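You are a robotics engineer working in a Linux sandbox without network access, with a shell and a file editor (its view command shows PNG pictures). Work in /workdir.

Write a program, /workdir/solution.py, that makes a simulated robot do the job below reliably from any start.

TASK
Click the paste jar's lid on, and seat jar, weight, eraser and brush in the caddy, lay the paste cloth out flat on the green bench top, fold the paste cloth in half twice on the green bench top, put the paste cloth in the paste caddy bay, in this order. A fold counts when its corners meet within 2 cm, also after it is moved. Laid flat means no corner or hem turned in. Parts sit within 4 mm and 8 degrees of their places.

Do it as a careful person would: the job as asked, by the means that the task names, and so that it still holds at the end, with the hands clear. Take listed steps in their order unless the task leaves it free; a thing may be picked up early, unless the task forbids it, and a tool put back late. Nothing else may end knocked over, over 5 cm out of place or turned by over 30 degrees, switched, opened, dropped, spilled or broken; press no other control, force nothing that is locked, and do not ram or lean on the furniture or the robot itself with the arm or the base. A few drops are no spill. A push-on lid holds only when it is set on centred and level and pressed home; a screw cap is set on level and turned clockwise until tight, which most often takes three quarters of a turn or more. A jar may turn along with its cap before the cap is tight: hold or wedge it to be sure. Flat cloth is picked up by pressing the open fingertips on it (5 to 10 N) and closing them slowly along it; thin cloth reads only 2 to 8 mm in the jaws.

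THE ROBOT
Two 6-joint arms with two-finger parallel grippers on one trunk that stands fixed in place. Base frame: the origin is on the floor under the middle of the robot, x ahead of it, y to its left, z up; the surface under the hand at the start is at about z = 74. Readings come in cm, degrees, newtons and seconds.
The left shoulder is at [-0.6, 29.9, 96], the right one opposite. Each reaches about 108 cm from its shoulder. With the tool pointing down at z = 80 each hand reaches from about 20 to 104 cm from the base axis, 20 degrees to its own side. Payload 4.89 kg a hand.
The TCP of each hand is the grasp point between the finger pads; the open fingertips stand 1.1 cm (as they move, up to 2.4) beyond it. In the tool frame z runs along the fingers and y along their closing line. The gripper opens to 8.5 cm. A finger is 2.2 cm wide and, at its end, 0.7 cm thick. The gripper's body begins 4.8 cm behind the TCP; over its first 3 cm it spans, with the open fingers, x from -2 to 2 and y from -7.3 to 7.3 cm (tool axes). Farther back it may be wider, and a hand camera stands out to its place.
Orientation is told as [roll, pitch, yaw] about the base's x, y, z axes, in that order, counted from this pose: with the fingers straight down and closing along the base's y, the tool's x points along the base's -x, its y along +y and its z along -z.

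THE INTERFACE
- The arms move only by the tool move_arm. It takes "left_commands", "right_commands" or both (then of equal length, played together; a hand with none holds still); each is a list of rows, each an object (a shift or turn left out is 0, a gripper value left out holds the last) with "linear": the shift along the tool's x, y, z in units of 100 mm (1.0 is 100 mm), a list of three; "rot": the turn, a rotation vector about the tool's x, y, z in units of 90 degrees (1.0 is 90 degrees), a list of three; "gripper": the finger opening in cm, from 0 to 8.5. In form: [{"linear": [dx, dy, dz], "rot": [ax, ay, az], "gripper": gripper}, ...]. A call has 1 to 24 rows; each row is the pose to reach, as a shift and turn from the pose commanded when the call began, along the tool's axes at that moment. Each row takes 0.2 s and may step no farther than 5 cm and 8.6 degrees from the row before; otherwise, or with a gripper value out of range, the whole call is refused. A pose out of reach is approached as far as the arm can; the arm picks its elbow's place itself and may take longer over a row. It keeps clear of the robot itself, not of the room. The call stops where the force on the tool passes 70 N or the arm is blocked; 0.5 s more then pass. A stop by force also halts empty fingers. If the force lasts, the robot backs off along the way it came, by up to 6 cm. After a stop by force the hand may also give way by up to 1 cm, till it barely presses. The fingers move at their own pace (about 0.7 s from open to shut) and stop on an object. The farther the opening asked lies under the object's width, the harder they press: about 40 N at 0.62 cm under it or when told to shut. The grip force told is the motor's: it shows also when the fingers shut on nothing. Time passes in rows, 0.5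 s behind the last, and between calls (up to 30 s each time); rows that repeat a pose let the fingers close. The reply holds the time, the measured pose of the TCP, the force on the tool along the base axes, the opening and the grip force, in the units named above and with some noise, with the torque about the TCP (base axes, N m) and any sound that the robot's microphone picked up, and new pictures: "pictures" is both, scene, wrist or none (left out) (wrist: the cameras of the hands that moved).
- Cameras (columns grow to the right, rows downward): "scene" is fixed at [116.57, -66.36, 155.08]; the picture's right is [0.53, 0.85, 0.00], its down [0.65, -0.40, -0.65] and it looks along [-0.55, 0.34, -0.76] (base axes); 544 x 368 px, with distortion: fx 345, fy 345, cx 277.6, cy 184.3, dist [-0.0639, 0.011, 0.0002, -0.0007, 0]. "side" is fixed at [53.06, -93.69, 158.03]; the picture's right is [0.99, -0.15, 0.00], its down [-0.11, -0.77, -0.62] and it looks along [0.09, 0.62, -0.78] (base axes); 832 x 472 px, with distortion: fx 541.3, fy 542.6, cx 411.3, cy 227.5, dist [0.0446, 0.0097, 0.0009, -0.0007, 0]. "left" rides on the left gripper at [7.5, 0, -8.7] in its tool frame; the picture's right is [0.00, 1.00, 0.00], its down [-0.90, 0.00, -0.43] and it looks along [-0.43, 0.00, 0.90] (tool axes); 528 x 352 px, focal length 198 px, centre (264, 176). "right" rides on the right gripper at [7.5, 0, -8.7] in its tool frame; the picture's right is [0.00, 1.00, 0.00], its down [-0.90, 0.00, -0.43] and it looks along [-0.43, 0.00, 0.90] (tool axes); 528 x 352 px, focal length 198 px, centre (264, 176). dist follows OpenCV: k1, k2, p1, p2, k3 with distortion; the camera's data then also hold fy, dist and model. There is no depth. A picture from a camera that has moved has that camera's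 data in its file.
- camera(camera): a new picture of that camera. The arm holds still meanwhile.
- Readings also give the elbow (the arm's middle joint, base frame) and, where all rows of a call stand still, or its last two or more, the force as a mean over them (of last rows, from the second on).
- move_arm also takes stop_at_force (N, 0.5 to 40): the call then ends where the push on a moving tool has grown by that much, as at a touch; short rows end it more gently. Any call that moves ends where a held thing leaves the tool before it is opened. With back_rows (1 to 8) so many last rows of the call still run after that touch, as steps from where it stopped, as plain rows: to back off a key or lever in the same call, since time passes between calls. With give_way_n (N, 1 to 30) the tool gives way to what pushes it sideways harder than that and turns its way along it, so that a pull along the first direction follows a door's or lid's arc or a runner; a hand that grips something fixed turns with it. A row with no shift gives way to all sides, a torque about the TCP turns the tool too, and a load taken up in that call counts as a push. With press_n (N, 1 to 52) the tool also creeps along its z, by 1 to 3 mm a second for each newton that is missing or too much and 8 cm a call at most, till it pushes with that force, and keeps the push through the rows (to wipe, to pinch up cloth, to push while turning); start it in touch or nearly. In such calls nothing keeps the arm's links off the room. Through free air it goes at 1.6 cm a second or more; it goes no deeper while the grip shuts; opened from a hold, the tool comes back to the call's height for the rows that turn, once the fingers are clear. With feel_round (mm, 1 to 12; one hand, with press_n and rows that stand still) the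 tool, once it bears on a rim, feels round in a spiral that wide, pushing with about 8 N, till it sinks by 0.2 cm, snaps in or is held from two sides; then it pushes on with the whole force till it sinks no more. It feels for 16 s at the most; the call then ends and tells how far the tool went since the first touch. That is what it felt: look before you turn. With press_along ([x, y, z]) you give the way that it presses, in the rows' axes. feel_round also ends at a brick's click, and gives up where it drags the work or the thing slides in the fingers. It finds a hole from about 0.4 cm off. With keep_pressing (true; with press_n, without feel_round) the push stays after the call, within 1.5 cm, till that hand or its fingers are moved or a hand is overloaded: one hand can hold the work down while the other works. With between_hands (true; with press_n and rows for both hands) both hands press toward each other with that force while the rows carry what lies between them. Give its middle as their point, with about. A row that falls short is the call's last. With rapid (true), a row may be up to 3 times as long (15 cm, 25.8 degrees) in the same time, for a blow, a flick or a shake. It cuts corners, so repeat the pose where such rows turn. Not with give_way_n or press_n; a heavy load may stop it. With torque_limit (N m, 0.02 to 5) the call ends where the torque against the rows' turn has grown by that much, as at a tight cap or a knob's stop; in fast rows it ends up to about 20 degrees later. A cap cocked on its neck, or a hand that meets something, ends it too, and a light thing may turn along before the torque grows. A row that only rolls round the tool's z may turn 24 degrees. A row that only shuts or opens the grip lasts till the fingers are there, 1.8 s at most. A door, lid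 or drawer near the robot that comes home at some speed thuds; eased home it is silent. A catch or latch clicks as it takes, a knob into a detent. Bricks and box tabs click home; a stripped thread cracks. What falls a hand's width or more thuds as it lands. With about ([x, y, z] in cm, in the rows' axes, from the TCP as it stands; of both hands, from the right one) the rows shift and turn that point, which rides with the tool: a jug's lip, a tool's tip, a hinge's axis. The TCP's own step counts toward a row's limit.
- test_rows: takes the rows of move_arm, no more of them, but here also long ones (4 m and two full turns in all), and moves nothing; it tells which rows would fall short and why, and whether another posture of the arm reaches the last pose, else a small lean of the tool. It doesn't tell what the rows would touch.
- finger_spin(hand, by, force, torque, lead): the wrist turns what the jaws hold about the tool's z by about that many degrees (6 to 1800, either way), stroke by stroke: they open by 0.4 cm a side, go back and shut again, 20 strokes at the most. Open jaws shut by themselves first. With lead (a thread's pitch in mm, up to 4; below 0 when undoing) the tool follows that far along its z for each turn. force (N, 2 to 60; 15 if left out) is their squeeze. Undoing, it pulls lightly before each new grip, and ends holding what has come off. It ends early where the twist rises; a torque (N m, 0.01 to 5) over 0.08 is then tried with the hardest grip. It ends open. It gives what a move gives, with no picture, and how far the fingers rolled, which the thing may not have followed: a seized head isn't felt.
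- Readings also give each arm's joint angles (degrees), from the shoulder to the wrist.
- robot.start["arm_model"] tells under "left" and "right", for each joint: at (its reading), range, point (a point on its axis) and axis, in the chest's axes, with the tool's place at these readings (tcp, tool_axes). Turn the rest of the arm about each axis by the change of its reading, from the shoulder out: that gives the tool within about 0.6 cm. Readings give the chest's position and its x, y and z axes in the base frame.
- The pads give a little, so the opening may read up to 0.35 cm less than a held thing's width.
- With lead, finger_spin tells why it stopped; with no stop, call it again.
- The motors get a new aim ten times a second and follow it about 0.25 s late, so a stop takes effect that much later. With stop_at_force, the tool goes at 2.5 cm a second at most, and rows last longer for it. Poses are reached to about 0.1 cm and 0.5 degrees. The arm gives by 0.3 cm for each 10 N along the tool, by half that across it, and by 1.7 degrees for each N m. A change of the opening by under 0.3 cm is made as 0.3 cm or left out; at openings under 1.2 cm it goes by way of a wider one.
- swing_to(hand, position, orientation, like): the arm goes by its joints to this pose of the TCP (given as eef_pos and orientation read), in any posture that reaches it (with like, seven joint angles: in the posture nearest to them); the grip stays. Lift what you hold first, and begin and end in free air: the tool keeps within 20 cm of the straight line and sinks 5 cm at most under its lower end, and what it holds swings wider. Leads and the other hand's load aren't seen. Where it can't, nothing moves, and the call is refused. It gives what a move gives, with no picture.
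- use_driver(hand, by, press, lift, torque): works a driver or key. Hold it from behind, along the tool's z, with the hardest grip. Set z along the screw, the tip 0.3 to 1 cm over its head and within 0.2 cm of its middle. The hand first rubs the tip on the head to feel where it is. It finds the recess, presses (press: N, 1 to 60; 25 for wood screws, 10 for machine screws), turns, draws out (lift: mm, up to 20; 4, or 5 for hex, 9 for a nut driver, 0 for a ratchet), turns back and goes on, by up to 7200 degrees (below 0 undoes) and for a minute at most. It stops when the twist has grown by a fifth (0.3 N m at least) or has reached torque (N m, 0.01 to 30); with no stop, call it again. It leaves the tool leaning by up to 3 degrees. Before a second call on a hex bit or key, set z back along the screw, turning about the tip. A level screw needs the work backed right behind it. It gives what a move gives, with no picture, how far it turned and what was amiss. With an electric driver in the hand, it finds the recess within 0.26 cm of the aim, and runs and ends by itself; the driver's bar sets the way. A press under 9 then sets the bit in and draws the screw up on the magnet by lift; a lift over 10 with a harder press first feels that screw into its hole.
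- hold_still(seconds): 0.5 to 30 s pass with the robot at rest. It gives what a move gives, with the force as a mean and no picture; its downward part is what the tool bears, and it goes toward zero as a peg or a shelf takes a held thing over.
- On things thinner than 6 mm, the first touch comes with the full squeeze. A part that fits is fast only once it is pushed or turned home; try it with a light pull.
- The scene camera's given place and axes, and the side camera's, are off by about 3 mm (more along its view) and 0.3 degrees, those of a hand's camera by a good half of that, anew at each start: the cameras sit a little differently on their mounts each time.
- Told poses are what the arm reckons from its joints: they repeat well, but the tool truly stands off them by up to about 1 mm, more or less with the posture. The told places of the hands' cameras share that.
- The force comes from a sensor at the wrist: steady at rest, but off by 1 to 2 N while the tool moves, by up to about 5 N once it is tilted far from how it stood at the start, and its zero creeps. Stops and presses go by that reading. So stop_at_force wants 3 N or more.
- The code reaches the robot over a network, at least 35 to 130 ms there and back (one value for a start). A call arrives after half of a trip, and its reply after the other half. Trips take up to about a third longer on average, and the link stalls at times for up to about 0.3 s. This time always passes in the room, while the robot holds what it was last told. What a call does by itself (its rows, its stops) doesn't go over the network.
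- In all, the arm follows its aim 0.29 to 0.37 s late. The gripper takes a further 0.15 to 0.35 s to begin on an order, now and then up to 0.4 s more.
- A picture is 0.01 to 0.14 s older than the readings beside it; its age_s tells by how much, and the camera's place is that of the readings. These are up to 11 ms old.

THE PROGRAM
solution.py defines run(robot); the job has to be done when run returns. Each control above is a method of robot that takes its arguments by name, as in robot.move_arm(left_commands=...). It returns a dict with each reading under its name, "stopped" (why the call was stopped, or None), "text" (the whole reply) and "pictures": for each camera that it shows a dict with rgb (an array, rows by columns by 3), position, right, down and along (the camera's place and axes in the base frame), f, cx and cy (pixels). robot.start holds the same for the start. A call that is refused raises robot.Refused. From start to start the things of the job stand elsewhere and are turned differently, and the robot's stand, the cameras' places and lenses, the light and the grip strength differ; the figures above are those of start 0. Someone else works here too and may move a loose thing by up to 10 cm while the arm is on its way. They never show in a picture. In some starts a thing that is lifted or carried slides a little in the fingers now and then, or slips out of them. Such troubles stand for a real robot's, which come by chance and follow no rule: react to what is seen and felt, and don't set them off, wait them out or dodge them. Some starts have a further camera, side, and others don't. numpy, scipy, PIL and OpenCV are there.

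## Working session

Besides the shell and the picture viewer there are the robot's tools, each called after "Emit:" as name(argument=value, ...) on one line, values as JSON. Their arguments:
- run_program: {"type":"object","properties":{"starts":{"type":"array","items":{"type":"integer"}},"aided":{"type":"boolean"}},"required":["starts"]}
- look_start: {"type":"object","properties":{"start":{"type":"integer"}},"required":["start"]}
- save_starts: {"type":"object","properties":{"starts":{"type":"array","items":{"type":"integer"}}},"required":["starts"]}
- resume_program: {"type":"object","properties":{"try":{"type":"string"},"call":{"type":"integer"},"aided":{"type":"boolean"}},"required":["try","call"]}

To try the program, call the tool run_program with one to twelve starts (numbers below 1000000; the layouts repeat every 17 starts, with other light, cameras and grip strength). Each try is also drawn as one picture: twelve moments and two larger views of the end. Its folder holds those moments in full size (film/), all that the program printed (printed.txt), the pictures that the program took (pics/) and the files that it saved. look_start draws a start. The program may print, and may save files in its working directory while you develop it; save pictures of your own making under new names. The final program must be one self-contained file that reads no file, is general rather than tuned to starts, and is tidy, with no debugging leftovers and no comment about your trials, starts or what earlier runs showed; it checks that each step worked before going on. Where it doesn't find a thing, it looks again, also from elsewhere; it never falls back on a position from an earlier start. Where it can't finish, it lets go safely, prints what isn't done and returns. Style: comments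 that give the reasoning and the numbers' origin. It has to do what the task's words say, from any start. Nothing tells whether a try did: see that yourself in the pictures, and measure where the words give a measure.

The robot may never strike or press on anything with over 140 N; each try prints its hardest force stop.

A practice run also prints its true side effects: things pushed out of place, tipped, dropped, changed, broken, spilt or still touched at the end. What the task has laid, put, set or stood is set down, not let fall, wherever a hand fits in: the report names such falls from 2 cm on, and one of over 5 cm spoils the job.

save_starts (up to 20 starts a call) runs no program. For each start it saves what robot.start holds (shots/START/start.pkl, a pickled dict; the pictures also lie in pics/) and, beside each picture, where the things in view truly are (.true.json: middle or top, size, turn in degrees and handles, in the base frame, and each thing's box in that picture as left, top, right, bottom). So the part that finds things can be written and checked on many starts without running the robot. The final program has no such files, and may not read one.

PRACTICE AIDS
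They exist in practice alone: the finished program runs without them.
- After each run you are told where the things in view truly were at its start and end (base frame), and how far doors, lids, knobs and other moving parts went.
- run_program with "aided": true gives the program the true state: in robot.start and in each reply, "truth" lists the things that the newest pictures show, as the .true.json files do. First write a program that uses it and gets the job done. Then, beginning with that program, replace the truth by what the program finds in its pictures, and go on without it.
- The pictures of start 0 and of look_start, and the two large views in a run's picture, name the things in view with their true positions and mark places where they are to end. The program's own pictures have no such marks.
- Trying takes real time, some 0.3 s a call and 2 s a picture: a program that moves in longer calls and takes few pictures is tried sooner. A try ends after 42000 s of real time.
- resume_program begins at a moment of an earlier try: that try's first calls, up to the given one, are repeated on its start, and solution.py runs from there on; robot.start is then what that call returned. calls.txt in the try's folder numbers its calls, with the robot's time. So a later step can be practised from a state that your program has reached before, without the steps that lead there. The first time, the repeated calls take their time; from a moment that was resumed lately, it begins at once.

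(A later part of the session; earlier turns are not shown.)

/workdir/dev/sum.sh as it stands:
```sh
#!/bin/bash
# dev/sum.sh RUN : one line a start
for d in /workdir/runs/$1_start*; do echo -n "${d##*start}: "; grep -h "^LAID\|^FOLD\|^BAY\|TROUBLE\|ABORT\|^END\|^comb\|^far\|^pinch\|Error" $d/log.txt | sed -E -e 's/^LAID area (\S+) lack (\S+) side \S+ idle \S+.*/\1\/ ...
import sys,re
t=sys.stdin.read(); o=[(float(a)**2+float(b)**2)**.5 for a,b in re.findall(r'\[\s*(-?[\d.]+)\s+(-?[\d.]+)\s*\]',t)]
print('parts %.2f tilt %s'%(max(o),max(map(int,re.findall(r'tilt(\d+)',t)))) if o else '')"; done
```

Emit:
run_program(starts=[456,457,458,459,460,461,462,463,464,465,466,467], aided=true)

```text
start 456: the program ran to its end; ended at 566 s after 373 calls; force stops 0; side effects: none; picture: runs/036_start456/film.png
truly, at the start (base frame, cm): paste jar middle [58.2, -46.9, 76.4], turned -7.0 degrees; brass weight middle [62.4, -30.0, 76.1], turned 18.0 degrees; eraser middle [66.0, -37.4, 75.4], turned -73.0 degrees; paste brush middle [81.1, -20.5, 74.6], turned 120.0 degrees; jar lid middle [71.3, -19.4, 74.6], turned 39.0 degrees; paste cloth middle [64.8, -65.1, 76.0], its own corners [[61.7, -59.6, 74.5], [53.5, -66.4, 74.5], [59.9, -73.1, 74.5], [73.9, -66.6, 74.5]], 39% lying open; green bench top top [59.4, -79.2, 74.0], turned -135.0 degrees; paste caddy bay top [88.5, -38.8, 74.8], turned -135.0 degrees; second right window handle middle [89.4, -0.5, 117.7], turned to 0.0 degrees (shut 0.0, open 90.0); drip tray middle [64.0, -65.6, 74.9], turned -134.0 degrees; letter k block middle [51.3, -75.6, 76.0], turned -135.0 degrees; letter o block middle [54.7, -79.0, 76.0], turned -135.0 degrees; letter m block middle [47.9, -79.0, 76.0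], turned -135.0 degrees; letter r block middle [51.3, -82.4, 76.0], turned -135.0 degrees; type spacer middle [44.5, -82.4, 75.8], turned -135.0 degrees; type board middle [51.3, -82.4, 74.6], turned -135.0 degrees
truly, at the end (base frame, cm): paste jar middle [83.3, -53.6, 77.2], turned 0.0 degrees; brass weight middle [73.5, -43.6, 76.9], turned 17.0 degrees; eraser middle [78.5, -48.5, 76.2], turned -135.0 degrees; paste brush middle [74.9, -52.2, 76.8], turned -135.0 degrees; jar lid middle [83.3, -53.6, 79.5], turned 42.0 degrees; paste cloth middle [87.6, -38.7, 75.7], its own corners [[89.2, -30.7, 75.2], [88.7, -30.8, 75.5], [88.1, -30.1, 74.9], [88.2, -30.3, 75.1]], 24% lying open; green bench top top [59.4, -79.2, 74.0], turned -135.0 degrees; paste caddy bay top [88.5, -38.8, 74.8], turned -135.0 degrees; type spacer middle [44.5, -82.4, 75.8], turned -135.0 degrees; letter m block middle [47.9, -79.0, 76.0], turned -135.0 degrees; letter k block middle [51.3, -75.6, 76.0], turned -135.0 degrees; type chase middle [34.7, -94.7, 75.5], turned -135.0 degrees; letter r block middle [51.3, -82.4, 76.0], turned -135.0 degrees; type board middle [51.3, -82.4, 74.6], turned -135.0 degrees; letter o block middle [54.7, -79.0, 76.0], turned -135.0 degrees; line clamp middle [45.8, -97.0, 75.0], turned -135.0 degrees
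truly, parts that move: second right window handle turns from 0 (shut) to 90 (open) degrees: 0 at the start, 0 to 0 on the way, 0 at the end

start 457: the program ran to its end; ended at 1401 s after 844 calls; force stops 0; side effects: none; picture: runs/036_start457/film.png
truly, at the start (base frame, cm): paste jar middle [66.3, 44.8, 76.4], turned -174.0 degrees; brass weight middle [78.0, 15.2, 76.1], turned -62.0 degrees; eraser middle [71.7, -2.8, 75.4], turned 136.0 degrees; paste brush middle [61.9, 27.6, 74.6], turned -2.0 degrees; jar lid middle [69.9, 22.4, 74.6], turned 123.0 degrees; paste cloth middle [91.8, 5.2, 75.8], its own corners [[84.5, 9.8, 74.8], [80.9, -1.9, 74.1], [96.3, -4.4, 75.3], [100.3, 7.9, 74.5]], 46% lying open; green bench top top [98.0, -9.0, 74.0], turned -90.0 degrees; paste caddy bay top [90.0, 40.1, 74.8], turned -90.0 degrees; second right window handle middle [63.6, 67.8, 117.7], turned to 0.0 degrees (shut 0.0, open 90.0); paste caddy middle [90.0, 35.0, 75.7], turned -90.0 degrees; letter k block middle [89.7, -12.2, 76.0], turned -90.0 degrees; letter m block middle [89.7, -17.0, 76.0], turned -90.0 degrees; type spacer middle [89.7, -21.8, 75.8], turned -90.0 degrees
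truly, at the end (base frame, cm): paste jar middle [96.9, 26.1, 77.2], turned 147.0 degrees; brass weight middle [82.9, 26.1, 76.9], turned -88.0 degrees; eraser middle [89.6, 26.1, 76.2], turned 90.0 degrees; paste brush middle [90.1, 21.1, 76.8], turned -90.0 degrees; jar lid middle [96.9, 26.1, 79.5], turned 86.0 degrees; paste cloth middle [72.4, 5.0, 74.1], its own corners [[59.6, -7.7, 74.2], [84.9, -7.9, 74.2], [85.4, 17.7, 74.9], [59.9, 17.7, 74.5]], 100% lying open; green bench top top [98.0, -9.0, 74.0], turned -90.0 degrees; paste caddy bay top [90.0, 40.1, 74.8], turned -90.0 degrees; letter k block middle [89.7, -12.2, 76.0], turned -90.0 degrees; drip tray middle [97.8, 5.1, 74.9], turned -81.0 degrees; letter m block middle [89.7, -17.0, 76.0], turned -90.0 degrees; letter o block middle [94.5, -12.2, 76.0], turned -90.0 degrees; letter r block middle [94.5, -17.0, 76.0], turned -90.0 degrees; type board middle [94.5, -17.0, 74.6], turned -90.0 degrees; type spacer middle [89.7, -21.8, 75.8], turned -90.0 degrees; paste caddy middle [90.0, 35.0, 75.7], turned -90.0 degrees
truly, parts that move: second right window handle turns from 0 (shut) to 90 (open) degrees: 0 at the start, 0 to 0 on the way, 0 at the end

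start 458: the program ran to its end; ended at 564 s after 392 calls; force stops 0; side effects: none; picture: runs/036_start458/film.png
truly, at the start (base frame, cm): paste jar middle [90.1, -8.5, 76.4], turned -155.0 degrees; brass weight middle [58.4, -33.6, 76.1], turned -109.0 degrees; eraser middle [82.1, -23.3, 75.4], turned -100.0 degrees; paste brush middle [52.9, -46.3, 74.6], turned -68.0 degrees; jar lid middle [66.1, -27.9, 74.6], turned -102.0 degrees; paste cloth middle [73.7, -58.9, 75.8], its own corners [[73.4, -51.1, 74.5], [61.7, -60.1, 74.5], [75.1, -71.2, 77.0], [81.1, -61.4, 74.1]], 44% lying open; green bench top top [66.5, -72.1, 74.0], turned -135.0 degrees; paste caddy bay top [95.5, -31.7, 74.8], turned -135.0 degrees; letter k block middle [58.3, -68.5, 76.0], turned -135.0 degrees; letter m block middle [54.9, -71.9, 76.0], turned -135.0 degrees; type spacer middle [51.5, -75.3, 75.8], turned -135.0 degrees; drip tray middle [68.9, -55.4, 74.9], turned -133.0 degrees; letter o block middle [61.7, -71.9, 76.0], turned -135.0 degrees
truly, at the end (base frame, cm): paste jar middle [90.4, -46.3, 77.2], turned -174.0 degrees; brass weight middle [80.5, -36.5, 76.9], turned -105.0 degrees; eraser middle [85.4, -41.4, 76.2], turned -135.0 degrees; paste brush middle [82.1, -45.3, 76.8], turned -135.0 degrees; jar lid middle [90.4, -46.3, 79.5], turned -99.0 degrees; paste cloth middle [94.5, -31.6, 75.4], its own corners [[95.4, -23.1, 75.0], [94.8, -22.9, 74.9], [95.6, -23.6, 75.3], [96.3, -23.7, 75.2]], 26% lying open; green bench top top [66.5, -72.1, 74.0], turned -135.0 degrees; paste caddy bay top [95.5, -31.8, 74.8], turned -135.0 degrees; type spacer middle [51.5, -75.3, 75.8], turned -135.0 degrees; letter m block middle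 [54.9, -71.9, 76.0], turned -135.0 degrees; letter e block middle [54.9, -78.7, 76.0], turned -135.0 degrees; type chase middle [41.8, -87.6, 75.5], turned -135.0 degrees; letter k block middle [58.3, -68.5, 76.0], turned -135.0 degrees; letter r block middle [58.3, -75.3, 76.0], turned -135.0 degrees; type board middle [58.3, -75.3, 74.6], turned -135.0 degrees; letter o block middle [61.7, -71.9, 76.0], turned -135.0 degrees
truly, parts that move: second right window handle turns from 0 (shut) to 90 (open) degrees: 0 at the start, 0 to 0 on the way, 0 at the end

start 459: the program ran to its end; ended at 619 s after 369 calls; force stops 0; side effects: none; picture: runs/036_start459/film.png
truly, at the start (base frame, cm): paste jar middle [76.4, -13.6, 76.4], turned 132.0 degrees; brass weight middle [75.6, -24.3, 76.1], turned -46.0 degrees; eraser middle [51.8, -52.8, 75.4], turned -99.0 degrees; paste brush middle [63.8, -26.1, 74.6], turned 152.0 degrees; jar lid middle [72.1, -30.5, 74.6], turned 140.0 degrees; paste cloth middle [65.7, -66.0, 75.9], its own corners [[66.5, -56.8, 74.5], [54.5, -67.3, 74.5], [59.5, -71.2, 76.0], [73.5, -69.7, 74.1]], 38% lying open; green bench top top [59.4, -79.2, 74.0], turned -135.0 degrees; paste caddy bay top [88.5, -38.8, 74.8], turned -135.0 degrees; drip tray middle [62.7, -63.1, 74.9], turned -133.0 degrees; letter k block middle [51.3, -75.6, 76.0], turned -135.0 degrees
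truly, at the end (base frame, cm): paste jar middle [83.5, -53.5, 77.2], turned 109.0 degrees; brass weight middle [73.6, -43.6, 76.9], turned -47.0 degrees; eraser middle [78.4, -48.5, 76.2], turned -135.0 degrees; paste brush middle [75.0, -52.3, 76.8], turned -135.0 degrees; jar lid middle [83.5, -53.5, 79.5], turned 124.0 degrees; paste cloth middle [88.3, -37.9, 75.6], its own corners [[88.9, -29.8, 75.2], [89.6, -29.9, 75.0], [89.1, -30.1, 74.9], [89.6, -29.8, 75.4]], 26% lying open; green bench top top [59.4, -79.2, 74.0], turned -135.0 degrees; paste caddy bay top [88.5, -38.8, 74.8], turned -135.0 degrees; type spacer middle [44.5, -82.4, 75.8], turned -135.0 degrees; letter m block middle [47.9, -79.0, 76.0], turned -135.0 degrees; letter k block middle [51.3, -75.6, 76.0], turned -135.0 degrees; letter e block middle [47.9, -85.8, 76.0], turned -135.0 degrees; letter r block middle [51.3, -82.4, 76.0], turned -135.0 degrees; type chase middle [34.7, -94.7, 75.5], turned -135.0 degrees; type board middle [51.3, -82.4, 74.6], turned -135.0 degrees; letter o block middle [54.7, -79.0, 76.0], turned -135.0 degrees
truly, parts that move: second right window handle turns from 0 (shut) to 90 (open) degrees: 0 at the start, 0 to 0 on the way, 0 at the end

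start 460: the program ran to its end; ended at 663 s after 467 calls; force stops 1, the hardest at 70 N; side effects: none; picture: runs/036_start460/film.png
truly, at the start (base frame, cm): paste jar middle [73.3, 22.2, 76.4], turned -110.0 degrees; brass weight middle [73.2, 1.2, 76.1], turned 59.0 degrees; eraser middle [66.6, 31.8, 75.4], turned 1.0 degrees; paste brush middle [72.5, 45.3, 74.6], turned 152.0 degrees; jar lid middle [69.0, 12.6, 74.6], turned -31.0 degrees; paste cloth middle [92.9, 4.8, 76.0], its own corners [[87.1, 11.6, 74.5], [86.0, -3.9, 74.5], [94.3, -4.8, 76.6], [101.4, 8.6, 74.1]], 38% lying open; green bench top top [98.0, -9.0, 74.0], turned -90.0 degrees; paste caddy bay top [90.0, 40.1, 74.8], turned -90.0 degrees; second right window handle middle [63.6, 67.8, 117.7], turned to 0.0 degrees (shut 0.0, open 90.0); letter k block middle [89.7, -12.2, 76.0], turned -90.0 degrees
truly, at the end (base frame, cm): paste jar middle [96.7, 26.1, 77.2], turned -124.0 degrees; brass weight middle [82.8, 26.1, 76.9], turned 62.0 degrees; eraser middle [89.8, 26.1, 76.2], turned -90.0 degrees; paste brush middle [90.2, 21.0, 76.8], turned -90.0 degrees; jar lid middle [96.7, 26.1, 79.5], turned -46.0 degrees; paste cloth middle [89.7, 39.5, 75.7], its own corners [[84.8, 45.7, 75.2], [83.8, 45.7, 75.0], [83.9, 45.9, 74.9], [84.8, 45.4, 75.4]], 26% lying open; green bench top top [98.0, -9.0, 74.0], turned -90.0 degrees; paste caddy bay top [90.0, 40.1, 74.8], turned -90.0 degrees; second right window handle middle [63.6, 67.8, 117.7], turned to 0.0 degrees (shut 0.0, open 90.0)
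truly, parts that move: second right window handle turns from 0 (shut) to 90 (open) degrees: 0 at the start, 0 to 0 on the way, 0 at the end

start 461: the program ran to its end; ended at 616 s after 426 calls; force stops 0; side effects: none; picture: runs/036_start461/film.png
truly, at the start (base frame, cm): paste jar middle [70.4, 33.2, 76.4], turned 74.0 degrees; brass weight middle [73.6, 20.4, 76.1], turned -116.0 degrees; eraser middle [73.8, 8.6, 75.4], turned -140.0 degrees; paste brush middle [61.3, 33.9, 74.6], turned 166.0 degrees; jar lid middle [64.5, 14.3, 74.6], turned -54.0 degrees; paste cloth middle [93.3, 5.0, 76.0], its own corners [[87.9, 10.7, 74.5], [85.6, -3.8, 74.5], [96.3, -4.8, 76.4], [101.0, 9.2, 75.8]], 42% lying open; green bench top top [98.0, -9.0, 74.0], turned -90.0 degrees; paste caddy bay top [90.0, 40.1, 74.8], turned -90.0 degrees; second right window handle middle [63.6, 67.8, 117.7], turned to 0.0 degrees (shut 0.0, open 90.0); paste caddy middle [90.0, 35.0, 75.7], turned -90.0 degrees; letter k block middle [89.7, -12.2, 76.0], turned -90.0 degrees; letter m block middle [89.7, -17.0, 76.0], turned -90.0 degrees
truly, at the end (base frame, cm): paste jar middle [96.8, 26.1, 77.2], turned 63.0 degrees; brass weight middle [82.9, 26.2, 76.9], turned -128.0 degrees; eraser middle [89.7, 26.1, 76.2], turned -90.0 degrees; paste brush middle [90.1, 21.0, 76.8], turned -90.0 degrees; jar lid middle [96.8, 26.1, 79.5], turned -57.0 degrees; paste cloth middle [89.6, 39.4, 75.4], its own corners [[84.7, 45.8, 75.3], [83.7, 46.0, 74.9], [84.0, 46.2, 75.0], [85.1, 46.1, 75.2]], 27% lying open; green bench top top [98.0, -9.0, 74.0], turned -90.0 degrees; paste caddy bay top [90.0, 40.1, 74.8], turned -90.0 degrees; second right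 window handle middle [63.6, 67.8, 117.7], turned to 0.0 degrees (shut 0.0, open 90.0)
truly, parts that move: second right window handle turns from 0 (shut) to 90 (open) degrees: 0 at the start, 0 to 0 on the way, 0 at the end

start 462: the program ran to its end; ended at 518 s after 323 calls; force stops 0; side effects: none; picture: runs/036_start462/film.png
truly, at the start (base frame, cm): paste jar middle [69.4, 43.6, 76.4], turned 100.0 degrees; brass weight middle [69.9, -3.1, 76.1], turned 171.0 degrees; eraser middle [72.0, 3.1, 75.4], turned 69.0 degrees; paste brush middle [65.0, 25.6, 74.6], turned 170.0 degrees; jar lid middle [71.8, 15.3, 74.6], turned 179.0 degrees; paste cloth middle [93.0, 5.3, 76.0], its own corners [[87.6, 11.1, 74.5], [85.9, -3.8, 74.5], [92.6, -2.6, 76.9], [100.4, 8.8, 74.4]], 38% lying open; green bench top top [98.0, -9.0, 74.0], turned -90.0 degrees; paste caddy bay top [90.0, 40.1, 74.8], turned -90.0 degrees; second right window handle middle [63.6, 67.8, 117.7], turned to 0.0 degrees (shut 0.0, open 90.0); paste caddy middle [90.0, 35.0, 75.7], turned -90.0 degrees
truly, at the end (base frame, cm): paste jar middle [96.8, 26.1, 77.2], turned 75.0 degrees; brass weight middle [82.8, 26.1, 76.9], turned -128.0 degrees; eraser middle [89.7, 26.2, 76.2], turned 90.0 degrees; paste brush middle [90.0, 21.0, 76.8], turned -90.0 degrees; jar lid middle [96.8, 26.1, 79.5], turned 170.0 degrees; paste cloth middle [89.8, 39.5, 75.8], its own corners [[84.8, 45.6, 74.9], [84.7, 46.0, 75.4], [84.4, 46.0, 75.2], [84.6, 45.8, 75.1]], 24% lying open; green bench top top [98.0, -9.0, 74.0], turned -90.0 degrees; paste caddy bay top [90.0, 40.1, 74.8], turned -90.0 degrees; second right window handle middle [63.6, 67.8, 117.7], turned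 to 0.0 degrees (shut 0.0, open 90.0)
truly, parts that move: second right window handle turns from 0 (shut) to 90 (open) degrees: 0 at the start, 0 to 0 on the way, 0 at the end

start 463: the program ran to its end; ended at 549 s after 362 calls; force stops 0; side effects: none; picture: runs/036_start463/film.png
truly, at the start (base frame, cm): paste jar middle [83.3, -10.4, 76.4], turned -155.0 degrees; brass weight middle [56.5, -38.2, 76.1], turned 136.0 degrees; eraser middle [66.4, -36.8, 75.4], turned 37.0 degrees; paste brush middle [72.5, -20.8, 74.6], turned -45.0 degrees; jar lid middle [72.3, -29.7, 74.6], turned 164.0 degrees; paste cloth middle [73.1, -58.6, 75.9], its own corners [[73.3, -50.8, 74.5], [61.4, -59.7, 74.5], [67.0, -64.0, 76.9], [80.1, -61.7, 74.1]], 38% lying open; green bench top top [66.5, -72.1, 74.0], turned -135.0 degrees; paste caddy bay top [95.5, -31.7, 74.8], turned -135.0 degrees; letter k block middle [58.3, -68.5, 76.0], turned -135.0 degrees; letter m block middle [54.9, -71.9, 76.0], turned -135.0 degrees; type spacer middle [51.5, -75.3, 75.8], turned -135.0 degrees; letter o block middle [61.7, -71.9, 76.0], turned -135.0 degrees; letter r block middle [58.3, -75.3, 76.0], turned -135.0 degrees; drip tray middle [70.2, -55.1, 74.9], turned -131.0 degrees; type board middle [58.3, -75.3, 74.6], turned -135.0 degrees; letter e block middle [54.9, -78.7, 76.0], turned -135.0 degrees
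truly, at the end (base frame, cm): paste jar middle [90.6, -46.4, 77.2], turned -173.0 degrees; brass weight middle [80.6, -36.5, 76.9], turned 156.0 degrees; eraser middle [85.4, -41.4, 76.2], turned 45.0 degrees; paste brush middle [82.2, -45.3, 76.8], turned -135.0 degrees; jar lid middle [90.6, -46.4, 79.5], turned -178.0 degrees; paste cloth middle [94.9, -32.3, 75.7], its own corners [[95.0, -24.2, 74.9], [95.7, -24.1, 75.3], [95.7, -23.8, 75.1], [95.3, -24.1, 75.0]], 24% lying open; green bench top top [66.5, -72.1, 74.0], turned -135.0 degrees; paste caddy bay top [95.5, -31.7, 74.8], turned -135.0 degrees; type spacer middle [51.5, -75.3, 75.8], turned -135.0 degrees; letter m block middle [54.9, -71.9, 76.0], turned -135.0 degrees; letter e block middle [54.9, -78.7, 76.0], turned -135.0 degrees; type chase middle [41.8, -87.6, 75.5], turned -135.0 degrees; letter k block middle [58.3, -68.5, 76.0], turned -135.0 degrees; letter r block middle [58.3, -75.3, 76.0], turned -135.0 degrees; type board middle [58.3, -75.3, 74.6], turned -135.0 degrees; letter o block middle [61.7, -71.9, 76.0], turned -135.0 degrees
truly, parts that move: second right window handle turns from 0 (shut) to 90 (open) degrees: 0 at the start, 0 to 0 on the way, 0 at the end

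start 464: the program ran to its end; ended at 513 s after 344 calls; force stops 0; side effects: none; picture: runs/036_start464/film.png
truly, at the start (base frame, cm): paste jar middle [82.8, -20.5, 76.4], turned -27.0 degrees; brass weight middle [46.5, -51.9, 76.1], turned -118.0 degrees; eraser middle [73.4, -31.2, 75.4], turned 64.0 degrees; paste brush middle [53.0, -44.8, 74.6], turned -109.0 degrees; jar lid middle [64.7, -33.3, 74.6], turned 21.0 degrees; paste cloth middle [65.6, -65.4, 76.1], its own corners [[66.6, -57.0, 74.5], [54.5, -67.4, 74.5], [59.8, -71.1, 76.5], [73.8, -68.3, 75.8]], 35% lying open; green bench top top [59.4, -79.2, 74.0], turned -135.0 degrees; paste caddy bay top [88.5, -38.8, 74.8], turned -135.0 degrees; letter k block middle [51.3, -75.6, 76.0], turned -135.0 degrees; letter m block middle [47.9, -79.0, 76.0], turned -135.0 degrees; type spacer middle [44.5, -82.4, 75.8], turned -135.0 degrees; letter o block middle [54.7, -79.0, 76.0], turned -135.0 degrees; letter r block middle [51.3, -82.4, 76.0], turned -135.0 degrees; type board middle [51.3, -82.4, 74.6], turned -135.0 degrees; letter e block middle [47.9, -85.8, 76.0], turned -135.0 degrees; second right window handle middle [89.4, -0.5, 117.7], turned to 0.0 degrees (shut 0.0, open 90.0)
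truly, at the end (base frame, cm): paste jar middle [83.4, -53.4, 77.2], turned -35.0 degrees; brass weight middle [73.6, -43.5, 76.9], turned -89.0 degrees; eraser middle [78.4, -48.5, 76.2], turned 45.0 degrees; paste brush middle [75.0, -52.3, 76.8], turned -135.0 degrees; jar lid middle [83.4, -53.4, 79.5], turned 27.0 degrees; paste cloth middle [87.5, -38.5, 75.5], its own corners [[88.5, -30.1, 75.1], [88.6, -29.7, 74.9], [88.4, -30.6, 75.5], [89.1, -30.4, 75.2]], 26% lying open; green bench top top [59.4, -79.2, 74.0], turned -135.0 degrees; paste caddy bay top [88.5, -38.8, 74.8], turned -135.0 degrees; type spacer middle [44.5, -82.4, 75.8], turned -135.0 degrees; letter m block middle [47.9, -79.0, 76.0], turned -135.0 degrees; letter k block middle [51.3, -75.6, 76.0], turned -135.0 degrees; letter e block middle [47.9, -85.8, 76.0], turned -135.0 degrees; type chase middle [34.7, -94.7, 75.5], turned -135.0 degrees; letter r block middle [51.3, -82.4, 76.0], turned -135.0 degrees; type board middle [51.3, -82.4, 74.6], turned -135.0 degrees; letter o block middle [54.7, -79.0, 76.0], turned -135.0 degrees
truly, parts that move: second right window handle turns from 0 (shut) to 90 (open) degrees: 0 at the start, 0 to 0 on the way, 0 at the end

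start 465: the program ran to its end; ended at 568 s after 374 calls; force stops 0; side effects: paste cloth on the floor; picture: runs/036_start465/film.png
truly, at the start (base frame, cm): paste jar middle [85.8, -12.2, 76.4], turned 177.0 degrees; brass weight middle [74.4, -18.5, 76.1], turned 173.0 degrees; eraser middle [61.8, -41.0, 75.4], turned 98.0 degrees; paste brush middle [54.9, -33.0, 74.6], turned -37.0 degrees; jar lid middle [68.5, -36.3, 74.6], turned -97.0 degrees; paste cloth middle [69.3, -56.2, 75.6], its own corners [[66.2, -52.3, 74.5], [55.8, -53.2, 74.1], [73.3, -69.3, 74.5], [82.7, -55.5, 74.6]], 49% lying open; green bench top top [66.5, -72.1, 74.0], turned -135.0 degrees; paste caddy bay top [95.5, -31.7, 74.8], turned -135.0 degrees; letter k block middle [58.3, -68.5, 76.0], turned -135.0 degrees; letter m block middle [54.9, -71.9, 76.0], turned -135.0 degrees; type spacer middle [51.5, -75.3, 75.8], turned -135.0 degrees; letter o block middle [61.7, -71.9, 76.0], turned -135.0 degrees; drip tray middle [72.9, -57.5, 74.9], turned -135.0 degrees; letter r block middle [58.3, -75.3, 76.0], turned -135.0 degrees; type board middle [58.3, -75.3, 74.6], turned -135.0 degrees; letter e block middle [54.9, -78.7, 76.0], turned -135.0 degrees
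truly, at the end (base frame, cm): paste jar middle [90.5, -46.4, 77.2], turned 159.0 degrees; brass weight middle [80.7, -36.4, 76.9], turned 162.0 degrees; eraser middle [85.6, -41.4, 76.2], turned 44.0 degrees; paste brush middle [82.1, -45.2, 76.8], turned -135.0 degrees; jar lid middle [90.5, -46.4, 79.5], turned -95.0 degrees; paste cloth middle [38.0, -39.1, 1.2], its own corners [[30.6, -53.5, 2.2], [32.6, -39.0, 0.2], [42.6, -23.7, 0.4], [39.2, -36.7, 2.7]], 32% lying open; green bench top top [66.5, -72.1, 74.0], turned -135.0 degrees; paste caddy bay top [95.5, -31.7, 74.8], turned -135.0 degrees; type spacer middle [51.5, -75.3, 75.8], turned -135.0 degrees; letter m block middle [54.9, -71.9, 76.0], turned -135.0 degrees; letter e block middle [54.9, -78.7, 76.0], turned -135.0 degrees; type chase middle [41.8, -87.6, 75.5], turned -135.0 degrees; letter k block middle [58.3, -68.5, 76.0], turned -135.0 degrees; letter r block middle [58.3, -75.3, 76.0], turned -135.0 degrees; type board middle [58.3, -75.3, 74.6], turned -135.0 degrees; letter o block middle [61.7, -71.9, 76.0], turned -135.0 degrees
truly, parts that move: second right window handle turns from 0 (shut) to 90 (open) degrees: 0 at the start, 0 to 0 on the way, 0 at the end
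Stopped, as the cloth was not found. Not done: lay the cloth out, fold it twice and put it in the bay.

start 466: the program ran to its end; ended at 529 s after 358 calls; force stops 0; side effects: none; picture: runs/036_start466/film.png
truly, at the start (base frame, cm): paste jar middle [85.5, -9.5, 76.4], turned -24.0 degrees; brass weight middle [73.1, -29.3, 76.1], turned -139.0 degrees; eraser middle [59.8, -43.3, 75.4], turned -147.0 degrees; paste brush middle [64.1, -25.0, 74.6], turned -32.0 degrees; jar lid middle [68.6, -38.6, 74.6], turned -93.0 degrees; paste cloth middle [73.7, -52.9, 75.7], its own corners [[69.2, -49.0, 75.4], [63.6, -46.4, 77.8], [74.8, -67.5, 74.5], [84.7, -55.4, 74.5]], 47% lying open; green bench top top [70.0, -68.6, 74.0], turned -135.0 degrees; paste caddy bay top [99.1, -28.2, 74.8], turned -135.0 degrees; letter m block middle [58.5, -68.4, 76.0], turned -135.0 degrees; type spacer middle [55.1, -71.8, 75.8], turned -135.0 degrees; letter k block middle [61.9, -65.0, 76.0], turned -135.0 degrees; letter r block middle [61.9, -71.8, 76.0], turned -135.0 degrees; letter e block middle [58.5, -75.2, 76.0], turned -135.0 degrees; letter o block middle [65.3, -68.4, 76.0], turned -135.0 degrees; type board middle [61.9, -71.8, 74.6], turned -135.0 degrees; letter t block middle [61.9, -78.6, 76.0], turned -135.0 degrees
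truly, at the end (base frame, cm): paste jar middle [94.1, -43.0, 77.2], turned -39.0 degrees; brass weight middle [84.1, -33.1, 76.9], turned -133.0 degrees; eraser middle [89.0, -38.0, 76.2], turned -135.0 degrees; paste brush middle [85.6, -41.8, 76.8], turned -135.0 degrees; jar lid middle [94.1, -43.0, 79.5], turned -41.0 degrees; paste cloth middle [98.8, -28.6, 75.5], its own corners [[99.2, -20.2, 75.4], [99.8, -20.1, 75.3], [99.8, -20.2, 75.1], [99.4, -20.2, 74.9]], 26% lying open; green bench top top [70.0, -68.6, 74.0], turned -135.0 degrees; paste caddy bay top [99.1, -28.2, 74.8], turned -135.0 degrees; type spacer middle [55.1, -71.8, 75.8], turned -135.0 degrees; letter m block middle [58.5, -68.4, 76.0], turned -135.0 degrees; type chase middle [45.3, -84.1, 75.5], turned -135.0 degrees; letter e block middle [58.5, -75.2, 76.0], turned -135.0 degrees; letter k block middle [61.9, -65.0, 76.0], turned -135.0 degrees; letter r block middle [61.9, -71.8, 76.0], turned -135.0 degrees; type board middle [61.9, -71.8, 74.6], turned -135.0 degrees; letter o block middle [65.3, -68.4, 76.0], turned -135.0 degrees
truly, parts that move: second right window handle turns from 0 (shut) to 90 (open) degrees: 0 at the start, 0 to 0 on the way, 0 at the end

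start 467: the program ran to its end; ended at 664 s after 439 calls; force stops 0; side effects: none; picture: runs/036_start467/film.png
truly, at the start (base frame, cm): paste jar middle [87.0, -18.0, 76.4], turned -37.0 degrees; brass weight middle [75.4, -17.1, 76.1], turned 174.0 degrees; eraser middle [59.2, -37.0, 75.4], turned -107.0 degrees; paste brush middle [63.8, -23.7, 74.6], turned 113.0 degrees; jar lid middle [71.7, -29.1, 74.6], turned 7.0 degrees; paste cloth middle [73.4, -58.8, 75.9], its own corners [[73.5, -50.9, 74.5], [61.7, -60.0, 74.5], [67.9, -64.5, 76.8], [80.7, -62.1, 74.5]], 39% lying open; green bench top top [66.5, -72.1, 74.0], turned -135.0 degrees; paste caddy bay top [95.5, -31.7, 74.8], turned -135.0 degrees; letter k block middle [58.3, -68.5, 76.0], turned -135.0 degrees; letter m block middle [54.9, -71.9, 76.0], turned -135.0 degrees; type spacer middle [51.5, -75.3, 75.8], turned -135.0 degrees; letter o block middle [61.7, -71.9, 76.0], turned -135.0 degrees; drip tray middle [70.9, -56.0, 74.9], turned -130.0 degrees; letter r block middle [58.3, -75.3, 76.0], turned -135.0 degrees; type board middle [58.3, -75.3, 74.6], turned -135.0 degrees; letter e block middle [54.9, -78.7, 76.0], turned -135.0 degrees
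truly, at the end (base frame, cm): paste jar middle [90.6, -46.4, 77.2], turned -25.0 degrees; brass weight middle [80.6, -36.4, 76.9], turned 164.0 degrees; eraser middle [85.5, -41.3, 76.2], turned -135.0 degrees; paste brush middle [82.2, -45.2, 76.8], turned -135.0 degrees; jar lid middle [90.6, -46.4, 79.5], turned 37.0 degrees; paste cloth middle [95.1, -32.1, 75.4], its own corners [[95.9, -23.5, 75.2], [95.6, -23.7, 75.1], [95.5, -23.4, 74.9], [95.9, -24.0, 75.5]], 26% lying open; green bench top top [66.5, -72.1, 74.0], turned -135.0 degrees; paste caddy bay top [95.5, -31.7, 74.8], turned -135.0 degrees; type spacer middle [51.5, -75.3, 75.8], turned -135.0 degrees; letter m block middle [54.9, -71.9, 76.0], turned -135.0 degrees; letter e block middle [54.9, -78.7, 76.0], turned -135.0 degrees; letter k block middle [58.3, -68.5, 76.0], turned -135.0 degrees; type chase middle [41.8, -87.6, 75.5], turned -135.0 degrees; letter r block middle [58.3, -75.3, 76.0], turned -135.0 degrees; type board middle [58.3, -75.3, 74.6], turned -135.0 degrees; letter o block middle [61.7, -71.9, 76.0], turned -135.0 degrees
truly, parts that move: second right window handle turns from 0 (shut) to 90 (open) degrees: 0 at the start, 0 to 0 on the way, 0 at the end
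```

```bash
cd /workdir; dev/sum.sh 036 | cut -c1-520; grep -h '  pocket' runs/036*/log.txt | awk '{printf "%s %s; ",$2,$3}'
```

```text
456: 0.40/10.1 P0.28 0.59/13.6 C 0.73/9.6 0.85/6.0 T 0.87/2.0 1.07/0.1 F1[13.2 26.1] F2=1.3 BAY=1.3 end 566.3 parts 0.17 tilt 0
457: 0.49/9.0 P0.36 0.37/10.4 P0.24 0.33/9.3 C 0.27/10.7 C 0.49/9.3 C 0.63/6.2 C 0.63/5.7 C 0.67/5.6 T 0.86/2.4 1.08/0.8 C 1.08/0.5 1.08/0.5 !the cloth does not slide as it should 1.05/0.9 C 0.95/1.3 C 1.08/-0.3 1.09/-0.2 !the cloth does not slide as it should 1.01/0.6 C 0.95/1.4 C 1.08/0.0     if s.last['time']>LIMIT: raise RuntimeError('dev time li RuntimeError: dev time limit     if s.last['time']>LIMIT: raise RuntimeError('dev time li RuntimeError: dev time limit     if s.last['time']>LIMIT: raise RuntimeError(
458: !the eraser was missed 0.48/8.1 P0.3 0.57/15.1 C 1.07/1.0 C 1.09/-0.3 F1[13.2 26.4] F2=1.0 BAY=1.7 end 563.3 parts 0.19 tilt 0
459: 0.39/8.8 P0.28 0.84/6.0 T 0.87/2.2 1.08/-0.1 F1[13.2 26.1] F2=1.1 BAY=0.8 end 619.2 parts 0.07 tilt 0
460: !the held thing left the tool !something is in the way at the weight 0.30/8.8 P0.27 0.62/6.8 C 0.69/4.5 C 0.94/1.7 T 0.84/2.7 1.08/-0.2 F1[13.1 26.1] F2=0.9 BAY=1.1 end 663.1 parts 0.20 tilt 0
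461: 0.16/12.6 P0.28 0.47/7.7 C 0.74/4.0 T 0.86/2.3 1.07/0.0 F1[12.9 26.1] F2=0.6 BAY=1.4 end 616.1 parts 0.10 tilt 0
462: !the weight did not go into its place 0.42/7.7 P0.23 0.88/2.4 T 0.82/3.3 1.06/0.4 F1[13.1 26.1] F2=0.9 BAY=0.6 end 517.5 parts 0.08 tilt 0
463: !the eraser was missed 0.40/8.4 P0.28 0.87/4.4 T 0.87/2.4 1.07/0.1 F1[13.1 26.1] F2=0.8 BAY=0.8 end 548.7 parts 0.22 tilt 0
464: 0.36/9.3 P0.23 0.96/2.4 T 0.86/2.2 1.06/0.0 F1[13.  26.2] F2=0.8 BAY=1.1 end 512.6 parts 0.12 tilt 0
465: 0.51/8.2 P0.29 0.64/12.9 T !the cloth was not found !the cloth was not found !the cloth was not found !the cloth was not found !the cloth was not found !the cloth was not found !the cloth was not found !the cloth was not found !the cloth was not found !the cloth was not found ABORT the cloth was not found end 568.2 
466: 0.49/11.1 P0.33 0.81/3.9 T 0.86/2.4 1.07/0.2 F1[13.2 26.4] F2=0.6 BAY=0.7 end 528.6 parts 0.13 tilt 0
467: !the brush was missed !the held thing left the tool 0.43/8.0 P0.31 1.01/1.1 C 0.95/1.3 0.95/1.3 C 1.07/-0.3 1.08/-0.3 F1[13.1 26. ] F2=1.4 BAY=0.9 end 664.0 parts 0.21 tilt 0
jar 0.04; weight 0.01; eraser -0.02; jar -0.05; weight -0.08; eraser -0.08; jar 0.01; weight -0.03; eraser -0.03; jar 0.0; weight -0.02; eraser -0.07; jar 0.03; weight 0.0; eraser -0.02; jar 0.0; weight 0.0; eraser -0.01; 
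```

```bash
cd /workdir; for s in 465; do echo == $s; sed -n '/^LAID/,$p' runs/036_start$s/log.txt | grep -v '^saw' | cut -c1-210 | head -40; done; echo == 460; grep -B4 -A4 'STOP' runs/036_start460/log.txt | cut -c1-200
```

```text
== 465
LAID area 0.51 lack 8.2 side 22.7 idle 0 | [[31.2 -35.2 0.5] [24.4 -43.6 0.1] [48.4 -42.2 0.5] [45.3 -26.0 0.6]] 0.5 5.0
pinch t 234.3 right [ 42.7 -28.8  79.5] -44 [0. 0.] F [-0.2, 0.0, -0.8] w 0.29
LAID area 0.64 lack 12.9 side 26.4 idle 0 | [[5.7 -36.2 2.0] [-3.5 -36.7 1.0] [14.6 -18.7 0.8] [22.5 -35.0 0.8]] 0.61 3.4
  level [ 0.03 -0.01  1.27] [-0.9  0.4] turn -88
out False [[0.8, -21.6], [2.2, -49.9]] | [[4.4 -30.0 1.7] [1.5 -21.8 0.7] [22.6 -36.0 0.7] [7.6 -46.6 1.5]] 0.61 3.7
  level [0.03 0.04 1.27] [0.4 0.9] turn -3
out True [[-1.2, -20.8], [-1.6, -49.0]] | [[1.4 -29.6 1.8] [-0.7 -21.0 0.6] [19.5 -36.4 0.7] [3.9 -46.2 1.5]] 0.61 3.5
  aims 1.5 {'right': -10, 'left': -5.0} right hand would fall short: row 4, 5, 6, 7, 8 (row 4: the arm would meet the robot's body; short by 0.4 cm and 2.0 degrees; another posture of the arm reaches 
  aims 1.5 {'right': -10, 'left': -10} right hand would fall short: row 4, 5, 6, 7, 8 (row 4: the arm would meet the robot's body; short by 0.4 cm and 2.0 degrees; another posture of the arm reaches 
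  aims 1.5 {'right': -10, 'left': -20} right hand would fall short: row 5, 6, 7, 8 (row 5: the arm would meet the robot's body; short by 8.9 cm and 1.0 degrees; another posture of the arm reaches the
  aims 1.5 {'right': -15, 'left': -7.5} right hand would fall short: row 6, 7, 8 (row 6: the arm would meet the robot's body; short by 1.6 cm and 0.0 degrees; another posture of the arm reaches the la
  aims 1.5 {'right': -15, 'left': -15} right hand would fall short: row 6, 7, 8 (row 6: the arm would meet the robot's body; short by 1.6 cm and 0.0 degrees; another posture of the arm reaches the la
  aims 1.5 {'right': -15, 'left': -25} right hand would fall short: row 6, 7, 8 (row 6: the arm would meet the robot's body; short by 1.5 cm and 0.0 degrees; another posture of the arm reaches the la
  aims 1.5 {'right': -20, 'left': -10.0} right hand would fall short: row 7, 8 (row 7: the arm would meet the robot's body; short by 2.8 cm and 0.0 degrees; another posture of the arm reaches the last 
  aims 1.5 {'right': -20, 'left': -20} right hand would fall short: row 7, 8 (row 7: the arm would meet the robot's body; short by 2.8 cm and 0.0 degrees; another posture of the arm reaches the last 
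  aims 1.5 {'right': -20, 'left': -30} right hand would fall short: row 8, 9 (row 8: the arm would meet the robot's body; short by 2.8 cm and 0.0 degrees; another posture of the arm reaches the last 
bite [('r', -25, [2.0, 1.0, 3.0], 0.21), ('l', -12.5, [0.0, 1.0, 0.0], 0.16)]
far 24.5
TROUBLE the cloth was not found
TROUBLE the cloth was not found
TROUBLE the cloth was not found
TROUBLE the cloth was not found
TROUBLE the cloth was not found
TROUBLE the cloth was not found
TROUBLE the cloth was not found
TROUBLE the cloth was not found
TROUBLE the cloth was not found
TROUBLE the cloth was not found
tray t 557.0 right [ 29.9 -26.7  77.3] 89 [-0. -0.] F [-0.4, -0.8, 0.3] w 0.29
ABORT the cloth was not found
END 568.2 calls 363 real 1848
== 460
  down 0.07 [1.1 0.1 1.3] [-0.1  -0.03] z74.8 tilt0
SET jar [-0.1  -0.03] z74.8 tilt0
saw weight q0.94 [-0.01  0.02] 
took weight 4.0 hold 345 0 -357
  STOP 98.5 stopped in row 2 (left hand): the held thing left the tool; the commanded pose is now the measured o
TROUBLE stopped in row 2 (left hand): the held thing left the tool
  STOP 100.5 stopped in row 6 (left hand): the force on the tool passed its limit at 70 N (the readings are from 
postures [0.94, 0.68] [ -9.54 -24.93] z74.0 tilt0
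saw weight q0.95 [0.01 0.05] 
TROUBLE something is in the way at the weight
postures [0.96, 0.68] [ -9.54 -24.93] z74.0 tilt0
```

```bash
cd /workdir; sed -n '/^LAID area 0.86/,/^Traceback/p' runs/036_start457/log.txt | grep -v '^saw\|^  aims' | cut -c1-170 | head -90
```

```text
LAID area 0.86 lack 2.4 side 25.0 idle 3 | [[20.1 -45.6 0.6] [-1.5 -44.9 -4.8] [-1.1 -19.6 -4.8] [18.4 -21.7 0.1]] 0.86 1.2
  level [0.16 0.02 1.22] [0.2 0.1] turn 0
LAID area 1.08 lack 0.8 side 25.8 idle 0 | [[27.7 -46.2 0.6] [2.1 -45.5 0.1] [2.3 -20.0 0.1] [26.1 -22.1 0.1]] 0.99 1.1
  level [ 0.08 -0.09  1.2 ] [0.1 0.1] turn 0
out True [[-1.6, -20.2], [-1.5, -46.0]] | [[24.0 -46.3 0.6] [-1.5 -45.9 -0.4] [-1.4 -20.2 -0.1] [22.3 -22.4 0.1]] 0.99 1.1
bite [('r', 0, [-2.0, -1.0, 3.0], 0.16), ('l', 0.0, [0.0, 1.0, 0.0], 0.16)]
comb 24
LAID area 1.08 lack 0.5 side 24.8 idle 1 | [[1.0 -46.1 0.1] [26.7 -45.9 0.4] [26.9 -20.3 0.5] [2.2 -21.4 1.2]] 0.99 1.2
  level [ 0.04 -0.15  1.22] [ 0.3 -0. ] turn 0
LAID area 1.08 lack 0.5 side 24.8 idle 1 | [[1.9 -45.9 0.1] [27.6 -45.8 0.4] [27.7 -20.1 0.5] [3.1 -21.4 1.2]] 0.99 1.2
  level [ 0.05 -0.12  1.21] [0. 0.] turn 0
out True [[-1.6, -19.6], [-0.7, -45.8]] | [[-1.1 -45.4 -1.1] [24.1 -45.1 0.4] [24.1 -19.6 0.5] [-0.6 -20.7 1.0]] 0.99 1.0
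  level [ 0.14 -0.09  1.19] [0.3 0. ] turn -2
out False [[1.1, -20.2], [0.6, -46.0]] | [[0.4 -45.7 0.1] [26.1 -45.4 0.4] [25.5 -19.7 0.5] [2.3 -21.2 1.2]] 0.98 1.5
  level [ 0.02 -0.07  1.21] [ 0.3 -0. ] turn 1
out True [[-1.6, -20.1], [-0.7, -46.3]] | [[-1.2 -45.8 -1.3] [23.8 -45.7 0.4] [24.1 -20.2 0.5] [-0.6 -21.1 1.0]] 0.99 1.0
  level [0.07 0.   1.22] [0.3 0.2] turn -2
out False [[1.1, -20.1], [-0.3, -45.8]] | [[0.1 -45.6 0.1] [25.7 -45.7 0.4] [25.6 -20.0 0.5] [2.3 -21.1 1.2]] 0.98 1.4
  level [ 0.04 -0.09  1.19] [-0.1  0.2] turn 3
out False [[1.6, -20.1], [1.6, -45.9]] | [[1.7 -45.8 0.1] [26.8 -45.3 0.4] [27.1 -19.7 0.5] [2.7 -21.2 1.2]] 1.0 1.2
  level [ 0.12 -0.13  1.21] [0.2 0.1] turn 0
out True [[-1.6, -19.9], [-0.7, -46.3]] | [[-1.2 -45.9 -1.1] [24.1 -45.5 0.4] [24.0 -19.9 0.5] [-0.7 -21.3 1.0]] 1.0 1.0
  level [ 0.13 -0.05  1.19] [0.4 0. ] turn -2
out False [[1.0, -20.4], [0.8, -46.0]] | [[0.6 -45.9 0.1] [26.2 -45.5 0.4] [25.7 -19.8 0.5] [2.3 -21.3 1.2]] 0.98 1.4
TROUBLE the cloth does not slide as it should
LAID area 1.05 lack 0.9 side 24.6 idle 0 | [[0.6 -45.9 0.1] [26.2 -45.5 0.4] [25.7 -19.8 0.5] [2.3 -21.3 1.2]] 0.98 1.4
  level [ 0.12 -0.03  1.2 ] [ 0.5 -0. ] turn 1
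out True [[-1.6, -19.4], [-0.8, -45.6]] | [[-1.2 -45.3 -1.2] [23.9 -45.2 0.4] [24.3 -19.7 0.5] [-0.4 -20.6 1.1]] 0.99 1.1
  level [-0.03 -0.05  1.19] [-0.1  0.1] turn -2
out False [[1.3, -20.0], [0.5, -45.9]] | [[0.4 -45.7 0.1] [26.0 -45.3 0.4] [25.2 -19.6 0.5] [2.5 -21.2 1.2]] 0.97 1.7
  level [ 0.09 -0.11  1.21] [0.2 0.2] turn 2
out True [[-1.6, -20.1], [-0.8, -46.3]] | [[-1.2 -45.9 -1.2] [23.9 -45.7 0.4] [24.2 -20.2 0.5] [-0.5 -21.2 1.1]] 0.99 1.1
  level [ 0.01 -0.08  1.2 ] [ 0.  -0.1] turn -2
out False [[1.3, -19.9], [0.2, -46.0]] | [[0.3 -45.7 0.1] [25.9 -45.7 0.4] [25.8 -20.0 0.5] [2.4 -21.2 1.2]] 0.98 1.4
  level [0.05 0.02 1.2 ] [ 0.1 -0. ] turn 3
out True [[-1.7, -20.2], [-0.7, -46.2]] | [[-1.1 -45.9 -1.1] [24.0 -45.5 0.4] [24.0 -19.9 0.5] [-0.7 -21.2 1.0]] 1.0 1.0
bite [('r', 0, [-5.0, -1.0, 5.0], 0.2), ('l', 0.0, [0.0, 1.0, 1.0], 0.16)]
comb 24
LAID area 0.95 lack 1.3 side 25.9 idle 1 | [[23.3 -46.0 1.9] [3.3 -48.0 0.1] [1.3 -22.3 0.1] [20.7 -21.7 1.2]] 0.89 1.9
  level [ 0.08 -0.06  1.22] [0.2 0. ] turn -5
out True [[-1.8, -20.1], [-1.3, -46.1]] | [[18.5 -45.6 2.0] [-1.4 -46.0 -0.8] [-1.2 -20.2 -0.9] [17.9 -21.2 1.2]] 0.87 2.0
bite [('r', 0, [-3.0, -1.0, 3.0], 0.16), ('l', 0.0, [1.0, 2.0, 0.0], 0.16)]
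comb 24
LAID area 1.08 lack -0.3 side 25.8 idle 2 | [[1.5 -45.9 0.7] [26.9 -45.7 0.4] [26.7 -20.0 0.3] [1.2 -20.6 0.5]] 0.99 0.7
  level [ 0.07 -0.02  1.21] [ 0.3 -0.1] turn -1
LAID area 1.09 lack -0.2 side 25.4 idle 2 | [[2.4 -45.8 0.7] [27.8 -45.8 0.4] [27.8 -20.0 0.3] [2.2 -20.6 0.5]] 0.99 0.7
  level [ 0.08 -0.07  1.22] [-0.1  0.2] turn 0
out True [[-1.4, -20.3], [-0.9, -46.1]] | [[-1.3 -45.7 -0.4] [24.3 -45.8 0.4] [24.3 -20.2 0.3] [-1.2 -20.6 0.0]] 0.99 0.6
  level [0.13 0.02 1.19] [ 0.1 -0.2] turn -1
out False [[1.2, -20.2], [0.7, -46.0]] | [[1.2 -45.6 0.7] [26.3 -45.9 0.4] [26.8 -20.3 0.3] [1.5 -20.5 0.5]] 0.99 0.7
  level [ 0.05 -0.09  1.2 ] [-0.1  0.2] turn 1
out True [[-1.4, -20.0], [-0.9, -46.0]] | [[-1.2 -45.6 -0.7] [24.1 -45.7 0.4] [24.3 -20.1 0.3] [-1.3 -20.4 -0.1]] 0.99 0.6
  level [ 0.02 -0.07  1.21] [-0.1  0.2] turn -1
out False [[1.0, -20.3], [0.8, -46.1]] | [[1.0 -45.6 0.8] [26.2 -45.9 0.4] [26.5 -20.3 0.3] [1.4 -20.6 0.5]] 0.99 0.8
  level [-0.05 -0.06  1.21] [ 0.2 -0.2] turn 1
out True [[-1.5, -20.2], [-0.8, -46.1]] | [[-1.2 -45.6 -0.8] [24.1 -45.8 0.4] [24.3 -20.2 0.3] [-1.3 -20.5 -0.2]] 0.99 0.6
  level [ 0.16 -0.12  1.21] [ 0.3 -0.1] turn -2
out False [[1.0, -20.1], [0.7, -45.9]] | [[0.8 -45.5 0.8] [26.0 -46.1 0.4] [26.7 -20.5 0.3] [1.4 -20.4 0.5]] 0.99 0.8
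  level [-0.   -0.02  1.21] [-0.1  0.2] turn 1
out True [[-1.5, -20.0], [-0.8, -46.0]] | [[-1.3 -45.5 -1.0] [23.7 -46.0 0.4] [24.2 -20.4 0.3] [-1.3 -20.4 -0.2]] 0.99 0.6
TROUBLE the cloth does not slide as it should
LAID area 1.01 lack 0.6 side 25.6 idle 0 | [[-1.3 -45.5 -1.0] [23.7 -46.0 0.4] [24.2 -20.4 0.3] [-1.3 -20.4 -0.2]] 0.99 0.6
  level [-0.04 -0.03  1.19] [ 0.1 -0.2] turn 1
out False [[-0.2, -20.1], [-0.4, -45.9]] | [[-0.1 -45.6 0.7] [25.1 -45.9 0.4] [25.5 -20.2 0.3] [0.1 -20.5 0.5]] 1.0 0.7
  level [0.1  0.   1.19] [ 0.2 -0. ] turn 0
out False [[1.4, -20.3], [1.2, -45.9]] | [[1.7 -45.6 0.8] [26.8 -45.8 0.4] [27.1 -20.1 0.3] [1.8 -20.5 0.5]] 0.99 0.8
  level [-0.03 -0.09  1.22] [0.  0.2] turn 0
out True [[-1.4, -20.0], [-1.0, -46.0]] | [[-1.2 -45.5 -0.7] [24.1 -45.7 0.4] [24.3 -20.1 0.3] [-1.3 -20.4 -0.1]] 0.99 0.6
  level [ 0.17 -0.15  1.18] [-0.1  0.1] turn -1
out False [[1.0, -20.3], [0.7, -46.1]] | [[1.0 -45.6 0.8] [26.2 -46.1 0.4] [26.7 -20.4 0.3] [1.4 -20.5 0.5]] 0.99 0.8
  level [-0.01 -0.1   1.21] [0.2 0.2] turn 1
out True [[-1.5, -20.1], [-0.9, -46.1]] | [[-1.2 -45.6 -0.9] [23.9 -45.9 0.4] [24.3 -20.4 0.3] [-1.3 -20.4 -0.1]] 0.99 0.6
bite [('r', 0, [-6.0, -1.0, 7.0], 0.2), ('l', 0.0, [2.0, 2.0, 3.0], 0.16)]
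comb 24
LAID area 0.95 lack 1.4 side 25.9 idle 1 | [[24.0 -46.6 1.0] [3.6 -48.0 0.1] [1.5 -22.3 0.1] [21.1 -21.5 1.3]] 0.89 1.8
  level [ 0.05 -0.06  1.22] [-0.1  0.1] turn -5
out True [[-1.7, -20.1], [-1.3, -46.1]] | [[18.9 -46.2 1.0] [-1.4 -46.0 -0.8] [-1.2 -20.2 -1.0] [18.0 -21.1 1.3]] 0.88 1.8
bite [('r', 0, [-2.0, -1.0, 3.0], 0.2), ('l', 0.0, [1.0, 1.0, 3.0], 0.2)]
comb 24
LAID area 1.08 lack 0.0 side 25.8 idle 2 | [[3.1 -45.1 0.1] [28.8 -45.1 0.2] [27.4 -19.9 2.9] [3.6 -19.5 0.5]] 0.99 2.9
  level [ 0.11 -0.09  1.22] [ 0.1 -0. ] turn 1
out True [[-1.4, -20.1], [-0.8, -46.1]] | [[-0.8 -45.9 -1.2] [24.2 -45.6 0.2] [24.0 -20.2 0.9] [-1.4 -20.4 -0.2]] 0.98 0.9
  level [ 0.1  -0.02  1.2 ] [0.3 0. ] turn -1
out False [[1.0, -20.2], [0.8, -46.0]] | [[0.6 -45.9 0.1] [26.1 -45.9 0.2] [26.4 -20.5 0.9] [1.3 -20.5 0.5]] 0.99 0.9
  level [ 0.11 -0.    1.22] [ 0.1 -0. ] turn 0
out True [[-1.6, -20.2], [-0.5, -46.4]] | [[-0.8 -46.1 -1.4] [23.9 -46.0 0.2] [24.0 -20.6 0.9] [-1.4 -20.5 -0.3]] 0.99 0.9
  level [ 0.09 -0.04  1.19] [0.2 0. ] turn -2
out False [[1.1, -20.1], [-0.3, -45.9]] | [[-0.0 -45.7 0.1] [25.5 -46.6 0.2] [26.6 -21.1 0.9] [1.4 -20.4 0.5]] 1.0 0.9
  level [ 0.11 -0.07  1.2 ] [0.2 0.1] turn 3
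out False [[1.7, -20.1], [1.3, -45.9]] | [[1.6 -45.7 0.2] [26.9 -45.9 0.2] [27.4 -20.3 0.9] [1.9 -20.3 0.5]] 1.0 0.9
```

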